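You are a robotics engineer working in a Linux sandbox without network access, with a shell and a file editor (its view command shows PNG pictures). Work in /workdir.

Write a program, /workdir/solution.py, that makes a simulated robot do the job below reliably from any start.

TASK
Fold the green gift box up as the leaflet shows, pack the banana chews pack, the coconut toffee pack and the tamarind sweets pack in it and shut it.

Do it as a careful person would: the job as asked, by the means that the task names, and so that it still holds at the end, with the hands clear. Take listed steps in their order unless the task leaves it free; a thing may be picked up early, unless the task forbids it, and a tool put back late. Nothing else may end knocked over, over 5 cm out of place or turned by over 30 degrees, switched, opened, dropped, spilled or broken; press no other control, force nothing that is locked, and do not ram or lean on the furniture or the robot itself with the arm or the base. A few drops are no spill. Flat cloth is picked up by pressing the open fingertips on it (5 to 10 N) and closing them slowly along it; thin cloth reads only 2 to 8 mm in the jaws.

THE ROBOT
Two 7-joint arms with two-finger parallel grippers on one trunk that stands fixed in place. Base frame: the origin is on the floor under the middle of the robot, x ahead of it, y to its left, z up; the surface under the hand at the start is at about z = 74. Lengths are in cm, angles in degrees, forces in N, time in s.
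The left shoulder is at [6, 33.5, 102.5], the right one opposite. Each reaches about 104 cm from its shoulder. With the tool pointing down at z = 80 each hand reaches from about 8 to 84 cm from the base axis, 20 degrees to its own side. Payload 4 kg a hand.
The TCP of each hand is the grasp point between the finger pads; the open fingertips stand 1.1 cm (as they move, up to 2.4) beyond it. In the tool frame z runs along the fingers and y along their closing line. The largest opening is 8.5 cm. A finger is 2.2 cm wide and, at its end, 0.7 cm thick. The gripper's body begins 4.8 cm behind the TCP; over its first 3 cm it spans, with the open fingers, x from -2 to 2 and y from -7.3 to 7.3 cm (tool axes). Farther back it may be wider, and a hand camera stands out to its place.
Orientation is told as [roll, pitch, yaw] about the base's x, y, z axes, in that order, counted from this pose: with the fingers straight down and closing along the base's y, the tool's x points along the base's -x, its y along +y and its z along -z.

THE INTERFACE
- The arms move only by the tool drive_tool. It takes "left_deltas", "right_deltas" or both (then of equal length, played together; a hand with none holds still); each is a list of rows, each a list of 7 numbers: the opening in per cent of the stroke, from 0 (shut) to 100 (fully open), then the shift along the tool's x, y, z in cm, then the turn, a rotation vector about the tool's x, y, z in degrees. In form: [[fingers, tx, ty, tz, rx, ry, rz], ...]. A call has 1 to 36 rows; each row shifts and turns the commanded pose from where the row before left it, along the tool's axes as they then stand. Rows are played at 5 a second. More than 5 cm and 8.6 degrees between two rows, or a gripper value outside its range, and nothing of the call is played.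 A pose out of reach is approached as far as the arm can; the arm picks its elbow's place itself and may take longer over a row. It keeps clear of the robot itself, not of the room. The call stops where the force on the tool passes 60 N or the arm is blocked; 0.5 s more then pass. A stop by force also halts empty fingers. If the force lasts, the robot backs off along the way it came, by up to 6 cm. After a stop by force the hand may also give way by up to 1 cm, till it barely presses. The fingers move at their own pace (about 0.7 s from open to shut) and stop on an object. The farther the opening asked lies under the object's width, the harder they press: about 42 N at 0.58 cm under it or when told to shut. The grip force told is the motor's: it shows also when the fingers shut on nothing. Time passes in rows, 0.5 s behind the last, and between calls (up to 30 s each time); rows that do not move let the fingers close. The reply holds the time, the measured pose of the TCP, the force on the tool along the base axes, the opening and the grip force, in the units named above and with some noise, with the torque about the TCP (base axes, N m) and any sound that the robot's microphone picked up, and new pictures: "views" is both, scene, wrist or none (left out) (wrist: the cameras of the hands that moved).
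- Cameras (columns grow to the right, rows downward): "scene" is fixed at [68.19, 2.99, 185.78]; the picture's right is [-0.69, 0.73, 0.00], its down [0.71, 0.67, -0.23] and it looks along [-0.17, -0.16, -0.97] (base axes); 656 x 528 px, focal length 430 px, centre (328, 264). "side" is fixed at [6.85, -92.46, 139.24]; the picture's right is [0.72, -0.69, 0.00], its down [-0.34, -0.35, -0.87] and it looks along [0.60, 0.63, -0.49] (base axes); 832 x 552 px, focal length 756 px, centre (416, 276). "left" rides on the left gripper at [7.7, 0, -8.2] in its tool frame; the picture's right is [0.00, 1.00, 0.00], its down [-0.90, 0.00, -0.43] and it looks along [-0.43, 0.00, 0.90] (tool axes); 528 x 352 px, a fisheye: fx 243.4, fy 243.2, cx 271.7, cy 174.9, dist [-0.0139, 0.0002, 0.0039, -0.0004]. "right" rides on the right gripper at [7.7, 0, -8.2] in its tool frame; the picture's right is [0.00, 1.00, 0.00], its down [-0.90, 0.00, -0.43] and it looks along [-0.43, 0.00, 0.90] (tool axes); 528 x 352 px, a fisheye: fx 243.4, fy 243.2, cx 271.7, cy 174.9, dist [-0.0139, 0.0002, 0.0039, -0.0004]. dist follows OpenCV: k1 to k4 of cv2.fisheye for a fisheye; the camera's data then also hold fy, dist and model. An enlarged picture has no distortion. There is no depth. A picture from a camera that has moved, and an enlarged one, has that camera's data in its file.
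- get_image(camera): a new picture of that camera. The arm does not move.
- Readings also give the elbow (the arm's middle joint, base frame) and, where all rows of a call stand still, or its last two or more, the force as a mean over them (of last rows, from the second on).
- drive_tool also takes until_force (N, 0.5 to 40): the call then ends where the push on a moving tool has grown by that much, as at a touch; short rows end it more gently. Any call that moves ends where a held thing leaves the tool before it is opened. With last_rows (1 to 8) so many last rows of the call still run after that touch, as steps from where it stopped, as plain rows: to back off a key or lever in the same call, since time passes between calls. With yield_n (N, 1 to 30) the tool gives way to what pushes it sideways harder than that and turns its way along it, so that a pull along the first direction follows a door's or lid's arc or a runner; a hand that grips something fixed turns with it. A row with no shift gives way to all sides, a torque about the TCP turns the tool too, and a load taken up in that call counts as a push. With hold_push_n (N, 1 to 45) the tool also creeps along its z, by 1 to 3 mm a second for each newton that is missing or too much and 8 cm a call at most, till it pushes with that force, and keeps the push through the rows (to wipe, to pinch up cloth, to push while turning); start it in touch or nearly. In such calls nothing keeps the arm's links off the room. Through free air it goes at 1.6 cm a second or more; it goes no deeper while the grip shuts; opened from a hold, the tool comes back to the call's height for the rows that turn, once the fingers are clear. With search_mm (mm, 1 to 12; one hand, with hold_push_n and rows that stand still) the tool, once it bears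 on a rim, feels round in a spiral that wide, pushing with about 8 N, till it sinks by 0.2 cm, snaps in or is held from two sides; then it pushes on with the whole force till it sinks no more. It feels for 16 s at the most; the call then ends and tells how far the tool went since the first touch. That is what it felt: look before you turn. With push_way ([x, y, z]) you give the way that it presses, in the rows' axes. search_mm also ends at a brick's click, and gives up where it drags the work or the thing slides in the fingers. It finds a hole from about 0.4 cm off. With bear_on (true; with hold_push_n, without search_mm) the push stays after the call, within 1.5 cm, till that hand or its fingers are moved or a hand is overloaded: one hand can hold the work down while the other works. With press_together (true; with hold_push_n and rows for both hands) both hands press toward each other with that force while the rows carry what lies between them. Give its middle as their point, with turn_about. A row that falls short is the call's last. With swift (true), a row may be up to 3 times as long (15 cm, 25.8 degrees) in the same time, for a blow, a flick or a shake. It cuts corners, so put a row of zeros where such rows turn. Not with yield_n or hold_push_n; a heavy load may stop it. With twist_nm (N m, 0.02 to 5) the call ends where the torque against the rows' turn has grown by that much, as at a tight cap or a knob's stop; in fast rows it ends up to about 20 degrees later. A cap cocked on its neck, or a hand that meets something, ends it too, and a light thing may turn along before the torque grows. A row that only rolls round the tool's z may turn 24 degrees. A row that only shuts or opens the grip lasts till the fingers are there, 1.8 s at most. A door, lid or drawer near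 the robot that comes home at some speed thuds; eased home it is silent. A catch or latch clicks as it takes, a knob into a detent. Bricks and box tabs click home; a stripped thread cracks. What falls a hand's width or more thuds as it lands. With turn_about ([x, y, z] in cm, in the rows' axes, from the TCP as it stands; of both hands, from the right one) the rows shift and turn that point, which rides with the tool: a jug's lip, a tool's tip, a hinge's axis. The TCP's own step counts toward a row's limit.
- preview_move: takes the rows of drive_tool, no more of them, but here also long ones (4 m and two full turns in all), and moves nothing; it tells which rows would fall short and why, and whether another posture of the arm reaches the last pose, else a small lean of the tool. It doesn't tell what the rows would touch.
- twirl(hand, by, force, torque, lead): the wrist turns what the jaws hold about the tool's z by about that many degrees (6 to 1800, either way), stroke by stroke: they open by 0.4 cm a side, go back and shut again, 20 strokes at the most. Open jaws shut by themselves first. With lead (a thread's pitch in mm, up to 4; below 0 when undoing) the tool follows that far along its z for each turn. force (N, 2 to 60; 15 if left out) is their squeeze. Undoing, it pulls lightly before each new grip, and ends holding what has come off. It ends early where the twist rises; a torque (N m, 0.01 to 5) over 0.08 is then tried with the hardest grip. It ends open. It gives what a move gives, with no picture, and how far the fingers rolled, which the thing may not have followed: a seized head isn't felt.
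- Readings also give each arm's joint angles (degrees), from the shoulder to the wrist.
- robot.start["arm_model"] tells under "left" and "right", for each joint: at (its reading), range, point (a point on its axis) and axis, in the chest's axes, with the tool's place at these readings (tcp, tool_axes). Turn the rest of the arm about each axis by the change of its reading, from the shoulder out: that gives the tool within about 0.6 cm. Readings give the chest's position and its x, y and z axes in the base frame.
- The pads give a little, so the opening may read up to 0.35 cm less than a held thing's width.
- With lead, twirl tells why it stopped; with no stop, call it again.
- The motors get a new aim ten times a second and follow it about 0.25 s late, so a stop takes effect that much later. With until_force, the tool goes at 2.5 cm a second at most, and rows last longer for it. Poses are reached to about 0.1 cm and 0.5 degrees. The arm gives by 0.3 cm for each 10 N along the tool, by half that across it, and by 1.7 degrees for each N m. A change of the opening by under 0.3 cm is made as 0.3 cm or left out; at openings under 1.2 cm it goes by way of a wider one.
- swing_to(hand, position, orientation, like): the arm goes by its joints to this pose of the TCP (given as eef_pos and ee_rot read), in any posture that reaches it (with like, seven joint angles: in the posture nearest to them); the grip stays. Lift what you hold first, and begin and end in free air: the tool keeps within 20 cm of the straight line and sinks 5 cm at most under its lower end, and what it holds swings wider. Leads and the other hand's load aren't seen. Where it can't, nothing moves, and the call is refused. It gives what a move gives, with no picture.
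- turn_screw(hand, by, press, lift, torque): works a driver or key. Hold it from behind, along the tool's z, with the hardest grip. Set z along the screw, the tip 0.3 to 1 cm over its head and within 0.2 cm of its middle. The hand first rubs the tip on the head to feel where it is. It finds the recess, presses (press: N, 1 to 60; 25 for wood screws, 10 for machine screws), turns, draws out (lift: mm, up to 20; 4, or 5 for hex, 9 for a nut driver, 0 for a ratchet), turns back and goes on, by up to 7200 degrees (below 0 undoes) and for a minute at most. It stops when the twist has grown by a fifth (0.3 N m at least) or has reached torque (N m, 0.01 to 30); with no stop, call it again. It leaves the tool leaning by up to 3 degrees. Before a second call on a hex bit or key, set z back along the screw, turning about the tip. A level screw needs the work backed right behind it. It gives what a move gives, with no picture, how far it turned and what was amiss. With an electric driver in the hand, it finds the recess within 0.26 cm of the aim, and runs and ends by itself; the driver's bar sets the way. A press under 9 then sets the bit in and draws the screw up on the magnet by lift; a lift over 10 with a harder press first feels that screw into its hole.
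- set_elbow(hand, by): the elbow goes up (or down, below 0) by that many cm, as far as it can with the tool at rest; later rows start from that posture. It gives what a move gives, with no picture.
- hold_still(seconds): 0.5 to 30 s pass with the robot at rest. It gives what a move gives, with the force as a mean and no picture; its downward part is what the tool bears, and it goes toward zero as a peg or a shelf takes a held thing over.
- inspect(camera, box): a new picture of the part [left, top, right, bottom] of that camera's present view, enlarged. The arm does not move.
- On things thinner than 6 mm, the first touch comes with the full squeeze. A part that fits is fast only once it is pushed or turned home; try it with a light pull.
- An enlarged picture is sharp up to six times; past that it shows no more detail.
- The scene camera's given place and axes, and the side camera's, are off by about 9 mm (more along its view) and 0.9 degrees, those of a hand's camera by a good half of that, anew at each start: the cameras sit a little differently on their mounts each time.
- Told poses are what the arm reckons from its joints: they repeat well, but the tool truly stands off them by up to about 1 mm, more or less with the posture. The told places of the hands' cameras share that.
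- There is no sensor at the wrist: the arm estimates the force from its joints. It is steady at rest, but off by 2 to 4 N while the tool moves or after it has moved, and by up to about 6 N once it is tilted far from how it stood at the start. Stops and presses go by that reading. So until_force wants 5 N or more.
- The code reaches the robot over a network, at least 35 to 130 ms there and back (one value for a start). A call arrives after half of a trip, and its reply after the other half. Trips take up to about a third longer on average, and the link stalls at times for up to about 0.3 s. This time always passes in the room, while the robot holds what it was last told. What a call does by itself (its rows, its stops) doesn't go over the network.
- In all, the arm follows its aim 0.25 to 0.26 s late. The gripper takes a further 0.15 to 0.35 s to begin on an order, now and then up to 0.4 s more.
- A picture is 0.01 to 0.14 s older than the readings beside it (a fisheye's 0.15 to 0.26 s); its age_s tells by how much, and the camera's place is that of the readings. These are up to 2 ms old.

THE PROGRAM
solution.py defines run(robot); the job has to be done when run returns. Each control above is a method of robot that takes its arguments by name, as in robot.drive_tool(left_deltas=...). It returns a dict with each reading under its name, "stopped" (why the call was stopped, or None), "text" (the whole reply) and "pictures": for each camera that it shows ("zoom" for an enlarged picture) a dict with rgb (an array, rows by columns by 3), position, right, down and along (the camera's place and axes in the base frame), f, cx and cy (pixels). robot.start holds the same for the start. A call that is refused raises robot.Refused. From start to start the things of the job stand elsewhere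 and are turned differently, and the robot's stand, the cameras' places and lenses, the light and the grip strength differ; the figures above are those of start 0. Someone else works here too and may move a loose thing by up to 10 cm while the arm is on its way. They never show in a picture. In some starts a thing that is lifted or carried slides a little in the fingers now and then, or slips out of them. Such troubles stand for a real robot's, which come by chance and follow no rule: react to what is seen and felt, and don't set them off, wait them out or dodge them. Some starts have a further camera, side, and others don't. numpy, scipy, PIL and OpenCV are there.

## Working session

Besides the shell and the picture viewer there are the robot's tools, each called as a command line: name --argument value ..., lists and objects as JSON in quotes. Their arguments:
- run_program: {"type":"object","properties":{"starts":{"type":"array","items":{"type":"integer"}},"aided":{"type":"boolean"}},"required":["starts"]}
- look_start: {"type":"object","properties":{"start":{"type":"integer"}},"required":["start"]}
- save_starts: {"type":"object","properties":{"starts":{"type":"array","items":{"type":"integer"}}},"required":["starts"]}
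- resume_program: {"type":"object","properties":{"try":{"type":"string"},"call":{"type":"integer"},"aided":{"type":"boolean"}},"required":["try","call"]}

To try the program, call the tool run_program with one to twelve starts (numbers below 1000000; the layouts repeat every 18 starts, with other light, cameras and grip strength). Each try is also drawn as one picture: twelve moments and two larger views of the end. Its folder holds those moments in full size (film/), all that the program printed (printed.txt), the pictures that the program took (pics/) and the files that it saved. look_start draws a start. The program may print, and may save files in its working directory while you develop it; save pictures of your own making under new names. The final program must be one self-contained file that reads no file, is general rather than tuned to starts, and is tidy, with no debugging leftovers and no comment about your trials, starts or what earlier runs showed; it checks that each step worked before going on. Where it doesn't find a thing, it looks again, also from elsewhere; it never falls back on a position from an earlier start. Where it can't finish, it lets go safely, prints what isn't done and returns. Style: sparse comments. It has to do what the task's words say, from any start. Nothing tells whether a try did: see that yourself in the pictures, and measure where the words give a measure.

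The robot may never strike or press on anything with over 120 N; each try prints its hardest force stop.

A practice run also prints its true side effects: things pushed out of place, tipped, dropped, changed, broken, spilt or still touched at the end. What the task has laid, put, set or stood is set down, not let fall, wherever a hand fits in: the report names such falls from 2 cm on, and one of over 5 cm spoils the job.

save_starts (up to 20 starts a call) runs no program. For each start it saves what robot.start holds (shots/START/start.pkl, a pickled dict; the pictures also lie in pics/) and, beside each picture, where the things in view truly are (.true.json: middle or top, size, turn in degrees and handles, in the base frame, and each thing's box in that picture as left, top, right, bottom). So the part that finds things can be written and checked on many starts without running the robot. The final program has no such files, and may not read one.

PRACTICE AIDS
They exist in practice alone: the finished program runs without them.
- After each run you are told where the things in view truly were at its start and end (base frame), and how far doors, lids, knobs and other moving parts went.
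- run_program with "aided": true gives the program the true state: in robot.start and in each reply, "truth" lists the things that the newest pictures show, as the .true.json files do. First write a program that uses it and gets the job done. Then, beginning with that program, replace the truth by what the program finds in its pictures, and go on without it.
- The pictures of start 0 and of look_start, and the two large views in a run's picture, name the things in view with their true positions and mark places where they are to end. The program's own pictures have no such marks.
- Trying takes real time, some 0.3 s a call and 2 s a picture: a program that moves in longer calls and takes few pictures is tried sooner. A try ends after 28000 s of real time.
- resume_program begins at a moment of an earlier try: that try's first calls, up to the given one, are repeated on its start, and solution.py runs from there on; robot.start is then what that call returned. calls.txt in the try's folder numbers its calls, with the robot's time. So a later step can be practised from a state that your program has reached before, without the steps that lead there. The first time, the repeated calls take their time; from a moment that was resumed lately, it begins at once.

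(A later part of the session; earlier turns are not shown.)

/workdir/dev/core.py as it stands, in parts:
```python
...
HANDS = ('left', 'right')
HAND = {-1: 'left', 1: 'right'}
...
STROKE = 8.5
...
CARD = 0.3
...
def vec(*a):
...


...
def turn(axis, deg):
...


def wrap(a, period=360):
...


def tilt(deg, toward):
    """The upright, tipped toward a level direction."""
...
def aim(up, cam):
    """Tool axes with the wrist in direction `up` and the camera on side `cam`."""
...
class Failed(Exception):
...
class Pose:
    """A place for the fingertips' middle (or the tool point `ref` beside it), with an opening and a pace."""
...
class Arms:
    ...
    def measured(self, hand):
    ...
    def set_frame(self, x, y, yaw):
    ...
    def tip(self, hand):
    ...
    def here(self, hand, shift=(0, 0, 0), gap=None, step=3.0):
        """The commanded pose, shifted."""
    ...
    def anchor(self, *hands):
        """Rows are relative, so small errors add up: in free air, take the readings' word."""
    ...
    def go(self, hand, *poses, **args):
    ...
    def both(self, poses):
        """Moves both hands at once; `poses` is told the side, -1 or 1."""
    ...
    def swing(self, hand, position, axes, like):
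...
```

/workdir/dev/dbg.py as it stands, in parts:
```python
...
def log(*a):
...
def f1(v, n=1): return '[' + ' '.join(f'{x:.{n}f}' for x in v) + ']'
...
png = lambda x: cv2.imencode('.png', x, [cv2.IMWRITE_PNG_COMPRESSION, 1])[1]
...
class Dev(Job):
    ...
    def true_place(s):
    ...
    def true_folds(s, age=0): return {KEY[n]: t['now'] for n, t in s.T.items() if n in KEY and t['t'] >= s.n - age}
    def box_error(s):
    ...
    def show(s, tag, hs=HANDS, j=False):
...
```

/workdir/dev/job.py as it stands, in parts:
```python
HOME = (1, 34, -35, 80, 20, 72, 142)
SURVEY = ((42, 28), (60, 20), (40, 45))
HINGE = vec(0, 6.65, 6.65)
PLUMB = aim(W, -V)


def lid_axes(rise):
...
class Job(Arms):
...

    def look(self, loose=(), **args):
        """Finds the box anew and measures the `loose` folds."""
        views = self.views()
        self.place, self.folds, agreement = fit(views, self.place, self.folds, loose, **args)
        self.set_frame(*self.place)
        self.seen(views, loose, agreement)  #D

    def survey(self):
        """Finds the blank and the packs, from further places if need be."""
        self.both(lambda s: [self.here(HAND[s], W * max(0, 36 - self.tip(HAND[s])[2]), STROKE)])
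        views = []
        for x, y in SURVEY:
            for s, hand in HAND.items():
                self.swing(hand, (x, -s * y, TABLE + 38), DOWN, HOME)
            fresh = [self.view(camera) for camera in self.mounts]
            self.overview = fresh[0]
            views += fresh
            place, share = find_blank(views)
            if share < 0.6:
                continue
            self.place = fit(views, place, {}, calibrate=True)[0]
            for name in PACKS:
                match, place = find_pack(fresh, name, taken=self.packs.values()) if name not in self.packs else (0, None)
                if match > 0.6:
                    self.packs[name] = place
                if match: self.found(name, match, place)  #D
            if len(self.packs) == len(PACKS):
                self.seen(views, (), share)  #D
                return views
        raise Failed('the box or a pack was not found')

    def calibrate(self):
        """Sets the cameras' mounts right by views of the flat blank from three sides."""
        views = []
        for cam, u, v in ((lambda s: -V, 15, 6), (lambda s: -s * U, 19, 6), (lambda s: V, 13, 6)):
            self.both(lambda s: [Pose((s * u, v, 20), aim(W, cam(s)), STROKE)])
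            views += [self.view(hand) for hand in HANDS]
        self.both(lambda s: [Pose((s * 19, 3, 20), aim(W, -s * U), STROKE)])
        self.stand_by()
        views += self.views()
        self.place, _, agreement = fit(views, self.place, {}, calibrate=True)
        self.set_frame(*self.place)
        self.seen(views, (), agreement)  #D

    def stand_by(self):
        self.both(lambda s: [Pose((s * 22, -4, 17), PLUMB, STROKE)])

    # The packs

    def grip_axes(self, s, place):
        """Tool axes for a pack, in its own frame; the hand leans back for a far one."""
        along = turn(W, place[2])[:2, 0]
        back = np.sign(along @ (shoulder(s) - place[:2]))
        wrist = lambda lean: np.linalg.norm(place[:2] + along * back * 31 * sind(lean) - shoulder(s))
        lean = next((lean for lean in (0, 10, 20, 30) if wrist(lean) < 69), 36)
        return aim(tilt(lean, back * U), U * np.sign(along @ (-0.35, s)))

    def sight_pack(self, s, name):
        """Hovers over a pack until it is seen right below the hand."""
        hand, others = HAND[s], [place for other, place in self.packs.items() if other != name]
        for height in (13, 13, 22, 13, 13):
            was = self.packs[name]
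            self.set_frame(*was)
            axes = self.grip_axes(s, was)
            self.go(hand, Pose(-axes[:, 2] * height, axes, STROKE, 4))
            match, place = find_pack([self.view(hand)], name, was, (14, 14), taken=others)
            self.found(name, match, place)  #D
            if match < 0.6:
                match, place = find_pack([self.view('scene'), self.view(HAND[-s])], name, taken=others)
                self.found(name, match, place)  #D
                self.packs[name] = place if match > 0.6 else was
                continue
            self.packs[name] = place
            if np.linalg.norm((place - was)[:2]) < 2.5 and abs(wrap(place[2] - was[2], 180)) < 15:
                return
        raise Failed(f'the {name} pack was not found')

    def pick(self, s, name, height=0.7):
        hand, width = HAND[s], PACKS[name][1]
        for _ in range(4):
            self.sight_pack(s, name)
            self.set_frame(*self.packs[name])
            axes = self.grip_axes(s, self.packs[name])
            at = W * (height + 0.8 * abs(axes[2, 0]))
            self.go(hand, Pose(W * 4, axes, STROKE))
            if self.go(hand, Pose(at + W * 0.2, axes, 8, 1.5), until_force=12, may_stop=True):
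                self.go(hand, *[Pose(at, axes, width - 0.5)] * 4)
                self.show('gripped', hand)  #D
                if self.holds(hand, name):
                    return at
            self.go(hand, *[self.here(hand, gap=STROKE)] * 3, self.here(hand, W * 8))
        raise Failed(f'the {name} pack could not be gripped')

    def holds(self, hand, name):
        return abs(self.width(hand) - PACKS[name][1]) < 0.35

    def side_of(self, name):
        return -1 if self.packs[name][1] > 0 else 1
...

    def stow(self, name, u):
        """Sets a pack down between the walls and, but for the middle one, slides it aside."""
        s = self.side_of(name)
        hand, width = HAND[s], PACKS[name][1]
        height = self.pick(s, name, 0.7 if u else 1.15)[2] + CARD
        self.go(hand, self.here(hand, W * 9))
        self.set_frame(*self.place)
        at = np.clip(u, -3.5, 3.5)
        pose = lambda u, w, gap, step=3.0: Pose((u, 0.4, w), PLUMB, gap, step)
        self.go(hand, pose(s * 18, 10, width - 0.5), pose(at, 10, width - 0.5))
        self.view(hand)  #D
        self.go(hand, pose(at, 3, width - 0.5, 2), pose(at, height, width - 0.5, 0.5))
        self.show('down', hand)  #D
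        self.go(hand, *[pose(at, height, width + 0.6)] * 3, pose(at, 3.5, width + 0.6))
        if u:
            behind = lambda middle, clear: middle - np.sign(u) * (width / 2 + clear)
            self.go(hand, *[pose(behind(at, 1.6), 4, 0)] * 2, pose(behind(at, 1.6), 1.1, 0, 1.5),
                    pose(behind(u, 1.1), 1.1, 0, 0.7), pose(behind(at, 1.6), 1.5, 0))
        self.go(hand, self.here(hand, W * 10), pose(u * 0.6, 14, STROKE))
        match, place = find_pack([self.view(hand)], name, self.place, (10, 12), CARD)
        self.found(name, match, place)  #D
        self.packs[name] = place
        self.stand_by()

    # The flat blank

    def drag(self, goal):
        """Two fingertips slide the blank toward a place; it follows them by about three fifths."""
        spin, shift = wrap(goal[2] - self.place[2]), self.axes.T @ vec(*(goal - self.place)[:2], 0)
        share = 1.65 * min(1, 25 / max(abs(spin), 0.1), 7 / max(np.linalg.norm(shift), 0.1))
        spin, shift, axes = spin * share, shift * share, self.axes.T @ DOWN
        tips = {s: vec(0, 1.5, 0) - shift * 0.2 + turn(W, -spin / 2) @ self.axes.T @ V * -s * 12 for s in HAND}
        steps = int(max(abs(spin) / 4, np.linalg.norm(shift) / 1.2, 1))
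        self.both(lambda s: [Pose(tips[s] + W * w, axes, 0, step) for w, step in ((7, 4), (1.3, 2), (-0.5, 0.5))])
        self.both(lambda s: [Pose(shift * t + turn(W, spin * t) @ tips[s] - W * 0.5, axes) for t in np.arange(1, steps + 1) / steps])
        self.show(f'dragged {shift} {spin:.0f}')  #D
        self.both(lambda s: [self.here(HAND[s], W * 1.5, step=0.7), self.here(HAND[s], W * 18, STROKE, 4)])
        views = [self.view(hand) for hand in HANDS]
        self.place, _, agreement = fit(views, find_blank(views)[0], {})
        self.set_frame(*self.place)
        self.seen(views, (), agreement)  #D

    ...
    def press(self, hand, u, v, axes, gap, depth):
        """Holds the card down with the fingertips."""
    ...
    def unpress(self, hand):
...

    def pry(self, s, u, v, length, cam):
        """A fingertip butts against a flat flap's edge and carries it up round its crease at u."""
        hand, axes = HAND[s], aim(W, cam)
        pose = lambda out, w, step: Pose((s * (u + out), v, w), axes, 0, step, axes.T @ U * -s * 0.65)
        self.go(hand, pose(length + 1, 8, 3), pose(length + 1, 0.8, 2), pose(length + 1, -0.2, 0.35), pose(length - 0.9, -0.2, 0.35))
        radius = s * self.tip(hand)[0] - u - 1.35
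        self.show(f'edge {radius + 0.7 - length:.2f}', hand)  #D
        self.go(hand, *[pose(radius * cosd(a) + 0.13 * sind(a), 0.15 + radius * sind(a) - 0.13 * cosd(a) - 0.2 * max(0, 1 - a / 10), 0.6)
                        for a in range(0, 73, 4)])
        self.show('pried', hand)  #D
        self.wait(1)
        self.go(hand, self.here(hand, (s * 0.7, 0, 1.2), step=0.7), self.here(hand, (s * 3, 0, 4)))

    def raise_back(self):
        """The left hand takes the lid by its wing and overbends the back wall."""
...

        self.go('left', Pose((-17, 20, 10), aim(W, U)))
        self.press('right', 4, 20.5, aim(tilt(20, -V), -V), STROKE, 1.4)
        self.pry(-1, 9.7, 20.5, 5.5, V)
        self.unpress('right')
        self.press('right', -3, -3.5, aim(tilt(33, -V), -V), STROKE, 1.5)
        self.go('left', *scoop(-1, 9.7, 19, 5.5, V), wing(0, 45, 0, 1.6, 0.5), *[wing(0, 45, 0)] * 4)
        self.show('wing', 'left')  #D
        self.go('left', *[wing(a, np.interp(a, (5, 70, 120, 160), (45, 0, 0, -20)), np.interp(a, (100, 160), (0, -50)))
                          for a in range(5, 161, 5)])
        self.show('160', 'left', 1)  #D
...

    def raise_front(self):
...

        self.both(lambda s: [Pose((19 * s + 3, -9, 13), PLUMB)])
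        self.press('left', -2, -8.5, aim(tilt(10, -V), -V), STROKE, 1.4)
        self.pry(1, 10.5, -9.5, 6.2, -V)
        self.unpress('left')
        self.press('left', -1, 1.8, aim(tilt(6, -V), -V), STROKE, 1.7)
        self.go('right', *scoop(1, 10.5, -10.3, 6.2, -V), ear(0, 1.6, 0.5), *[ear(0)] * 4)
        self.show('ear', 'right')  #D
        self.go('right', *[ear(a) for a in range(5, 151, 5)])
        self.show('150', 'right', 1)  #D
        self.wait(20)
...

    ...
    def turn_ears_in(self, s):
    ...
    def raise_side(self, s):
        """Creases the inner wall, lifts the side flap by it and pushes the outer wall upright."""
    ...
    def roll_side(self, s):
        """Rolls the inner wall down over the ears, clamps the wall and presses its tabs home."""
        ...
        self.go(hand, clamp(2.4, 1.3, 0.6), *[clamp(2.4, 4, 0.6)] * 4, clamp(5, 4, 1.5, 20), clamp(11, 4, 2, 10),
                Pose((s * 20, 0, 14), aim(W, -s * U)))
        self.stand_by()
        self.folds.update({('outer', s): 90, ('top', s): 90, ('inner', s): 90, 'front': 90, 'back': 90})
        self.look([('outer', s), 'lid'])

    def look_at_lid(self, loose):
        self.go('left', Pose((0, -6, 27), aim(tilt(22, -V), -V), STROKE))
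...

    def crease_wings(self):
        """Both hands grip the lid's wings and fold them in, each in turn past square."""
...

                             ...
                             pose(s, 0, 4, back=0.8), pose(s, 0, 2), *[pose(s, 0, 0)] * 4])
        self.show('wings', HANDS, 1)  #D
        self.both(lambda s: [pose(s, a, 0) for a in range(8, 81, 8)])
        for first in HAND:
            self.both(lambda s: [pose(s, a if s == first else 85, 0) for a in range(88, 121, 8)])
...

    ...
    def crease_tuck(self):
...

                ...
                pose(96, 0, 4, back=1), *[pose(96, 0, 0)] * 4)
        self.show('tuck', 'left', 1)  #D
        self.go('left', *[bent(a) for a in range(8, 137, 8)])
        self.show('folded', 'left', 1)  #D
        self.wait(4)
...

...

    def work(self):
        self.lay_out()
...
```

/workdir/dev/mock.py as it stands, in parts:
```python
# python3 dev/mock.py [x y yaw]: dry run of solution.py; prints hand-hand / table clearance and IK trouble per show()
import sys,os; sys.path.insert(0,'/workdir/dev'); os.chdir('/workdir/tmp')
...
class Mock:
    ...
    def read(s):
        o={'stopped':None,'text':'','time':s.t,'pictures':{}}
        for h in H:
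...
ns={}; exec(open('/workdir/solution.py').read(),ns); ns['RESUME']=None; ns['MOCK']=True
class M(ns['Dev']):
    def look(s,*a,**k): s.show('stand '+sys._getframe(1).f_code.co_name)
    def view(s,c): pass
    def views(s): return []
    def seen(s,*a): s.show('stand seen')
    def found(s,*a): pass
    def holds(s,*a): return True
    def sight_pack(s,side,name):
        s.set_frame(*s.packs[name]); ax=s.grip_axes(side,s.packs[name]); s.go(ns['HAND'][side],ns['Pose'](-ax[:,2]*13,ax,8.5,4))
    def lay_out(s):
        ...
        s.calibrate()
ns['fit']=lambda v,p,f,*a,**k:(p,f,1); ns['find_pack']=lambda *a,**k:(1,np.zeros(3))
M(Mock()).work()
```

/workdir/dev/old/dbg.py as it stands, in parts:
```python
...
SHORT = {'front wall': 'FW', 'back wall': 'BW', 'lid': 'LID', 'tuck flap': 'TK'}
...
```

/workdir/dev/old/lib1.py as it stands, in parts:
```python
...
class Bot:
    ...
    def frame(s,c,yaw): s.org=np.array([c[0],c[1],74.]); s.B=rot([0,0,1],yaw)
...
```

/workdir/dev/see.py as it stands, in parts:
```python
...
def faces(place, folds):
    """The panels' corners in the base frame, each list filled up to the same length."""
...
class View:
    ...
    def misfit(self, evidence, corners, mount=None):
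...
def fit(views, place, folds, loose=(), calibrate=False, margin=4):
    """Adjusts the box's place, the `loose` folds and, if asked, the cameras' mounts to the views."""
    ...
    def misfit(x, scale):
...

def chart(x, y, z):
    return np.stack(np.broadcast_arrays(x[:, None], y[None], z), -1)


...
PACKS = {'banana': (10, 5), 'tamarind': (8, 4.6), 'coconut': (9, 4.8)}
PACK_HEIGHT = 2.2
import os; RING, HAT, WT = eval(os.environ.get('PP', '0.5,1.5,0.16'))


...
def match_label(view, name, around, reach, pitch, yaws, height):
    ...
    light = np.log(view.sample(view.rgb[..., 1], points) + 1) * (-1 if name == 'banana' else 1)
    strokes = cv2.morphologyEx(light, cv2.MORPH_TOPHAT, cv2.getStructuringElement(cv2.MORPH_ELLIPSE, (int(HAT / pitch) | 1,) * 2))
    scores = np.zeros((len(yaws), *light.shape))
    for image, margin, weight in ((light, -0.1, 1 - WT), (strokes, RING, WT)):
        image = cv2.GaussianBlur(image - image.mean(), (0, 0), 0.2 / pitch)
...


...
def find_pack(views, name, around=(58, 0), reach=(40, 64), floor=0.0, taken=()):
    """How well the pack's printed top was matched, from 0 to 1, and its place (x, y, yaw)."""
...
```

```bash
cd /workdir; cp dev/job.py dev/old/job_046.py; python3 - <<'E'
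p='dev/see.py'; s=open(p).read()
s=s.replace("import os; RING, HAT, WT = eval(os.environ.get('PP', '0.5,1.5,0.16'))\n","")
s=s.replace("int(HAT / pitch)","int(1.3 / pitch)").replace("((light, -0.1, 1 - WT), (strokes, RING, WT))","((light, -0.1, 0.35), (strokes, 0.3, 0.65))")
s=s.replace('''def chart(x, y, z):''','''def likeliest(views, guesses):
    """Of several guesses (place, folds), the one that the views contradict least."""
    shapes = [faces(*guess) for guess in guesses]
    evidence = [view.evidence(np.vstack(shapes[::len(shapes) // 20 + 1]), 4) for view in views]
    costs = [sum(np.sum(np.log1p(v.misfit(e, corners) ** 2)) for v, e in zip(views, evidence)) for corners in shapes]
    return guesses[np.argmin(costs)]


def chart(x, y, z):''')
open(p,'w').write(s)

p='dev/job.py'; s=open(p).read()
def swap(old,new,n=1):
    global s
    assert s.count(old)>=1,old
    s=s.replace(old,new) if n==0 else s.replace(old,new,n)
def block(a,b,new):
    global s
    i=s.index(a); j=s.index(b,i) if b else len(s); s=s[:i]+new+s[j:]
swap("PLUMB = aim(W, -V)\n","PLUMB = aim(W, -V)\nSLOTS = {'banana': -6.1, 'coconut': 6.2, 'tamarind': 0}\n")
block("    def look(self","    def survey",'''    def look(self, expected=None):
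        """Finds the box anew and measures its walls, its lid and the folds that are expected to have changed."""
        expected = expected or {}
        loose = list(dict.fromkeys([*expected, 'front', 'back', 'lid']))
        shapes = [{**self.folds, **{name: np.interp(t, (0, 1), (self.folds.get(name, 0), angle)) for name, angle in expected.items()}}
                  for t in (1, 0.5, 0)]
        for reach in (0, 12):
            views = self.views()
            span = np.arange(-reach, reach + 1, 3)
            places = [self.place + (x, y, yaw) for x in span for y in span for yaw in span[::4]]
            place = likeliest(views, [(place, shapes[0]) for place in places])[0]
            place, folds, agreement = fit(views, *likeliest(views, [(place, shape) for shape in shapes]), loose)
            self.seen(views, loose, agreement, place, folds)  #D
            if agreement > 0.6:
                self.place, self.folds = place, folds
                self.set_frame(*place)
                return
        raise Failed('the box was not made out in the pictures')

    def look_at_lid(self, expected):
        self.go('left', Pose((0, -6, 27), aim(tilt(22, -V), -V), STROKE))
        self.look(expected)
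        self.stand_by()

''')
block("    def look_at_lid(self, loose)","    def crease_wings","")
swap("if match > 0.6:\n                    self.packs[name] = place","if match > 0.6:\n                    self.packs[name] = place")
swap("""PLUMB, STROKE)])

    # The packs""","""PLUMB, STROKE)])
        self.anchor(*HANDS)

    def back_off(self):
        \"\"\"Lets go of the card and draws both hands clear, wherever they are.\"\"\"
        self.set_frame(*self.place)
        for hand in sorted(HANDS, key=lambda hand: -self.tip(hand)[2]):
            self.cmd[hand] = self.measured(hand)
            loose = self.here(hand, gap=max(self.gap[hand], min(self.width(hand) + 1.5, STROKE)))
            self.go(hand, *[loose] * 4, self.here(hand, loose.axes[:, 2] * -7, loose.gap, 1), may_stop=True)
            self.go(hand, self.here(hand, W * max(0, 32 - self.tip(hand)[2])), may_stop=True)
        for s, hand in HAND.items():
            self.swing(hand, self.origin + self.axes @ vec(s * 22, -4, 33), self.axes @ PLUMB, HOME)
        self.stand_by()

    # The packs""")
block("    def sight_pack","    def holds",'''    def sight_pack(self, s, name):
        """Hovers over a pack until it is seen right below the hand."""
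        hand, others = HAND[s], [place for other, place in self.packs.items() if other != name]
        for height in (13, 13, 22, 13, 17, 13):
            was = self.packs[name]
            self.set_frame(*was)
            axes = self.grip_axes(s, was)
            self.go(hand, Pose(-axes[:, 2] * height, axes, STROKE, 4))
            self.anchor(hand)
            match, place = find_pack([self.view(hand)], name, was, (14, 14), taken=others)
            self.found(name, match, place)  #D
            if match > 0.47 and np.linalg.norm((place - was)[:2]) < 2.5 and abs(wrap(place[2] - was[2], 180)) < 15:
                self.packs[name] = place
                return
            if match < 0.6:
                match, place = max((match, place), find_pack([self.view('scene'), self.view(HAND[-s])], name, taken=others),
                                   key=lambda found: found[0])
                self.found(name, match, place)  #D
            if match > 0.5:
                self.packs[name] = place
        raise Failed(f'the {name} pack was not found')

    def pick(self, s, name, height=0.7):
        """Grips a pack across its width; tells where the fingertips are, in the pack's frame."""
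        hand, width = HAND[s], PACKS[name][1]
        for _ in range(4):
            self.sight_pack(s, name)
            self.set_frame(*self.packs[name])
            axes = self.grip_axes(s, self.packs[name])
            at = W * (height + 0.8 * abs(axes[2, 0]))
            self.go(hand, Pose(W * 4, axes, STROKE))
            if self.go(hand, Pose(at + W * 0.2, axes, 8, 1.5), until_force=12, may_stop=True):
                self.go(hand, *[Pose(at, axes, width - 0.5)] * 4)
                self.show('gripped', hand)  #D
                if self.holds(hand, name):
                    return at
            self.go(hand, *[self.here(hand, gap=STROKE)] * 3, self.here(hand, W * 8, STROKE))
        raise Failed(f'the {name} pack could not be gripped')

''')
block("    def stow(self","    # The flat blank",'''    def place_in_box(self, s, name):
        """Sets a pack down between the walls and, but for the middle one, slides it aside."""
        hand, width, u = HAND[s], PACKS[name][1], SLOTS[name]
        height = self.pick(s, name, 0.7 if u else 1.15)[2] + CARD
        self.go(hand, self.here(hand, W * 8))
        self.set_frame(*self.place)
        at, over = np.clip(u, -3.5, 3.5), height + 8
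        pose = lambda u, w, gap, step=3.0, v=0.4: Pose((u, v, w), PLUMB, gap, step)
        self.go(hand, pose(s * 19, over, width - 0.5, v=-2))
        self.look()
        self.go(hand, pose(at, over, width - 0.5, v=-2), pose(at, over, width - 0.5))
        self.anchor(hand)
        if not self.holds(hand, name):
            raise Failed(f'the {name} pack slipped out')
        match, place = find_pack([self.view(hand)], name, self.measured(hand)[0], (3, 3), over - height + CARD)
        self.found(name, match, place)  #D
        slid = self.in_box(place)[1] - 0.4 if match > 0.5 else 0
        self.go(hand, *[pose(at, w, width - 0.5, 1, 0.4 - slid) for w in (over, height)], until_force=10, may_stop=True)
        self.show('down', hand)  #D
        if self.tip(hand)[2] > height + 1.6:
            raise Failed(f'the {name} pack met something')
        self.go(hand, *[self.here(hand, gap=width + 0.6)] * 3, self.here(hand, W * 2.5, width + 0.6))
        if u:
            behind = lambda middle, clear: middle - np.sign(u) * (width / 2 + clear)
            self.go(hand, *[pose(behind(at, 1.6), 4, 0)] * 2, pose(behind(at, 1.6), 1.1, 0, 1.5),
                    pose(behind(u, 1.1), 1.1, 0, 0.7), pose(behind(at, 1.6), 1.5, 0))
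        self.go(hand, self.here(hand, W * 10), pose(u * 0.6, 14, STROKE))

    def in_box(self, place):
        """A place (x, y, yaw), told from the box."""
        return turn(W, -self.place[2]) @ (place - self.place)

    def stow(self, name):
        s = self.side_of(name)
        self.place_in_box(s, name)
        match, place = find_pack([self.view(HAND[s])], name, self.place, (10, 12), CARD)
        self.found(name, match, place)  #D
        self.packs[name] = place
        self.go(HAND[s], self.here(HAND[s], V * -4))
        self.stand_by()
        self.look()
        log('   in box', self.in_box(place))  #D

''')
swap("""        self.both(lambda s: [self.here(HAND[s], W * 1.5, step=0.7), self.here(HAND[s], W * 18, STROKE, 4)])
""","""        self.both(lambda s: [self.here(HAND[s], W * 1.5, step=0.7), self.here(HAND[s], W * 18, STROKE, 4)])
        self.anchor(*HANDS)
""")
swap("""        self.go(hand, pose(length + 1, 8, 3), pose(length + 1, 0.8, 2), pose(length + 1, -0.2, 0.35), pose(length - 0.9, -0.2, 0.35))
        radius = s * self.tip(hand)[0] - u - 1.35
        self.show(f'edge {radius + 0.7 - length:.2f}', hand)  #D
""","""        self.go(hand, pose(length + 1, 8, 3))
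        for depth in (0.2, 0.35, 0.5):
            self.go(hand, pose(length + 1, 0.8, 2))
            self.anchor(hand)
            self.go(hand, pose(length + 1, -depth, 0.35), pose(length - 0.9, -depth, 0.35))
            radius = s * self.tip(hand)[0] - u - 1.35
            self.show(f'edge {radius + 0.7 - length:.2f}', hand)  #D
            if self.tip(hand)[2] < 0.2 and radius > length - 1.4:
                break
            self.go(hand, self.here(hand, W * 1.2))
        else:
            raise Failed('the fingertip did not catch the edge')
""")
swap("""    def pry(self""","""    def check_grip(self, *hands):
        if min(map(self.width, hands)) < CARD / 2:
            raise Failed('the card is not in the jaws')

    def pry(self""")
swap("""        self.press('right', 4, 20.5, aim(tilt(20, -V), -V), STROKE, 1.4)
        self.pry(-1, 9.7, 20.5, 5.5, V)
        self.unpress('right')
""","""        if self.folds.get(('wing', -1), 0) < 20:
            self.press('right', 4, 20.5, aim(tilt(20, -V), -V), STROKE, 1.4)
            self.pry(-1, 9.7, 20.5, 5.5, V)
            self.unpress('right')
""")
swap("        self.show('wing', 'left')  #D\n","        self.show('wing', 'left')  #D\n        self.check_grip('left')\n")
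swap("""        self.stand_by()
        self.folds.update({'back': 87, 'lid': -19, ('back ear', -1): -33, ('back ear', 1): -33})
        self.look(['back', 'lid'])
""","")
swap("""        self.press('left', -2, -8.5, aim(tilt(10, -V), -V), STROKE, 1.4)
        self.pry(1, 10.5, -9.5, 6.2, -V)
        self.unpress('left')
""","""        if self.folds.get(('front ear', 1), 0) < 20:
            self.press('left', -2, -8.5, aim(tilt(10, -V), -V), STROKE, 1.4)
            self.pry(1, 10.5, -9.5, 6.2, -V)
            self.unpress('left')
""")
swap("        self.show('ear', 'right')  #D\n","        self.show('ear', 'right')  #D\n        self.check_grip('right')\n")
import re
s,n=re.subn(r"        self\.stand_by\(\)\n        self\.folds(\.update|\[).*\n        self\.look.*\n","",s); print(n)
swap("""                Pose((s * 20, 0, 14), aim(W, -s * U)))
""","""                Pose((s * 20, 0, 14), aim(W, -s * U)))
        if not clicked:
            raise Failed('the tabs did not click home')
""")
swap("        self.show('wings', HANDS, 1)  #D\n","        self.show('wings', HANDS, 1)  #D\n        self.check_grip(*HANDS)\n")
swap("        self.show('tuck', 'left', 1)  #D\n","        self.show('tuck', 'left', 1)  #D\n        self.check_grip(*HANDS)\n")
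block("    def work(self)",None,'''    def fold(self, what, step, wanted, others=None, look=None):
        """Does a step until the `wanted` folds are seen within their (least, usual, most) angles."""
        for _ in range(TRIES):
            try:
                step()
                self.stand_by()
                done = True
            except Failed as trouble:
                log('TROUBLE', what, trouble); self.show('trouble', j=True)  #D
                self.back_off()
                done = False
            (look or self.look)({**{name: usual for name, (_, usual, _) in wanted.items()}, **(others or {})})
            if done and all(least < self.folds[name] < most for name, (least, _, most) in wanted.items()):
                return
            log('NOT DONE', what)  #D
        raise Failed(f'could not {what}')

    def fold_walls(self):
        self.fold('raise the back wall', self.raise_back, {'back': (70, 87, 105)},
                  {'lid': -19, ('wing', -1): 0, ('back ear', -1): -33, ('back ear', 1): -33})
        self.fold('raise the front wall', self.raise_front, {'front': (68, 84, 105)}, {('front ear', -1): -16, ('front ear', 1): 0})
        for s in (1, -1):
            self.fold('turn the ears in', lambda: self.turn_ears_in(s), {(ear, s): (65, 88, 115) for ear in ('front ear', 'back ear')})
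        for s in HAND:
            self.fold('raise a side', lambda: self.raise_side(s), {('outer', s): (30, 48, 75), ('inner', s): (10, 30, 60)})
            self.fold('lock a side', lambda: self.roll_side(s), {('outer', s): (82, 90, 98)}, {('top', s): 90, ('inner', s): 90})

    def fold_lid(self):
        wings = lambda *angles: {('wing', s): angles for s in HAND}
        self.fold('crease the wings', self.crease_wings, wings(45, 64, 85), look=self.look_at_lid)
        self.fold('fold the wings in', self.pinch_wings, wings(86, 92, 104), look=self.look_at_lid)
        self.fold('crease the tuck flap', self.crease_tuck, {'tuck': (60, 76, 100)}, {'lid': -28}, self.look_at_lid)

    def close(self):
        self.fold('stand the lid up', self.tip_lid, {'lid': (-14, -5, 8)}, look=self.look_at_lid)
        self.fold('shut the lid', self.shut, {'lid': (86, 90, 98)}, {'tuck': 90})

    def work(self):
        self.lay_out()
        if ONLY_LAYOUT: return  #D
        self.fold_walls()
        self.fold_lid()
        for name in SLOTS:
            self.stow(name)
        self.close()
''')
swap("HINGE = vec","TRIES = 2\nHINGE = vec")
open(p,'w').write(s)

p='dev/dbg.py'; s=open(p).read()
block("    def seen(s","    def found",'''    def seen(s, views, loose, q, place=None, folds=None):
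        true = s.true_folds(3); keep = s.place; s.place = keep if place is None else place; folds = s.folds if folds is None else folds
        pickle.dump(dict(n=s.n, views=[(dict(v.lens, rgb=png(v.lens['rgb'])), v.mount.copy()) for v in views], place=s.place, folds=dict(folds), before=dict(s.folds), loose=loose, true=true, true_place=s.true_place() if s.T else None), s.looks); s.looks.flush()
        log(f'#{s.n} LOOK t{s.state["time"]:.0f} {f1(s.place)} q{q:.2f}', s.box_error(), *[f'{SHORT[k]}{folds[k]:.0f}' + (f'/{true[k]:.0f}' if k in true else '') for k in loose]); s.place = keep
    def fold(s, what, *a, **k):
        log(f'#{s.n} STEP', what); Job.fold(s, what, *a, **k)
''')
open(p,'w').write(s)
p='dev/mock.py'; s=open(p).read()
swap("    def look(s,*a,**k): s.show('stand '+sys._getframe(1).f_code.co_name)","    def look(s,e=None): s.folds.update(e or {}); s.show('stand')\n    def check_grip(s,*a): pass\n    def tip(s,h): t=ns['Dev'].tip(s,h); return t+(np.sign(t[0])*0.9,0,0)*np.array(t[2]<0)")
swap("o={'stopped':None,'text':''","o={'stopped':None,'text':'click'")
swap("lambda *a,**k:(1,np.zeros(3))","lambda *a,**k:(0,np.zeros(3))")
open(p,'w').write(s)
E
dev/mk; python3 dev/mock.py 2>&1 | grep -v ': *$' | grep -v stand | tail -30; grep -v '>>' tmp/log.txt | tail -5
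```

```text
9
  45s wing: table 1.1 llink
 115s ear: table 1.1 rlink right j4=139
 122s 150: table 0.7 rblock
 197s hold: left j7=160
 277s drawn: left j7=160
 287s down: left j7=159
 311s hold: left j7=160
 353s drawn: left j7=159
 388s wings: left j7=160
 421s pinched: left j7=161
 441s holds: left j7=159
 473s gripped: left j7=160
 494s gripped: left j7=158
   in box [ 11. -50.  90.]
   in box [ 11. -50.  90.]
   in box [ 11. -50.  90.]
#184 STEP stand the lid up
#190 STEP shut the lid
```

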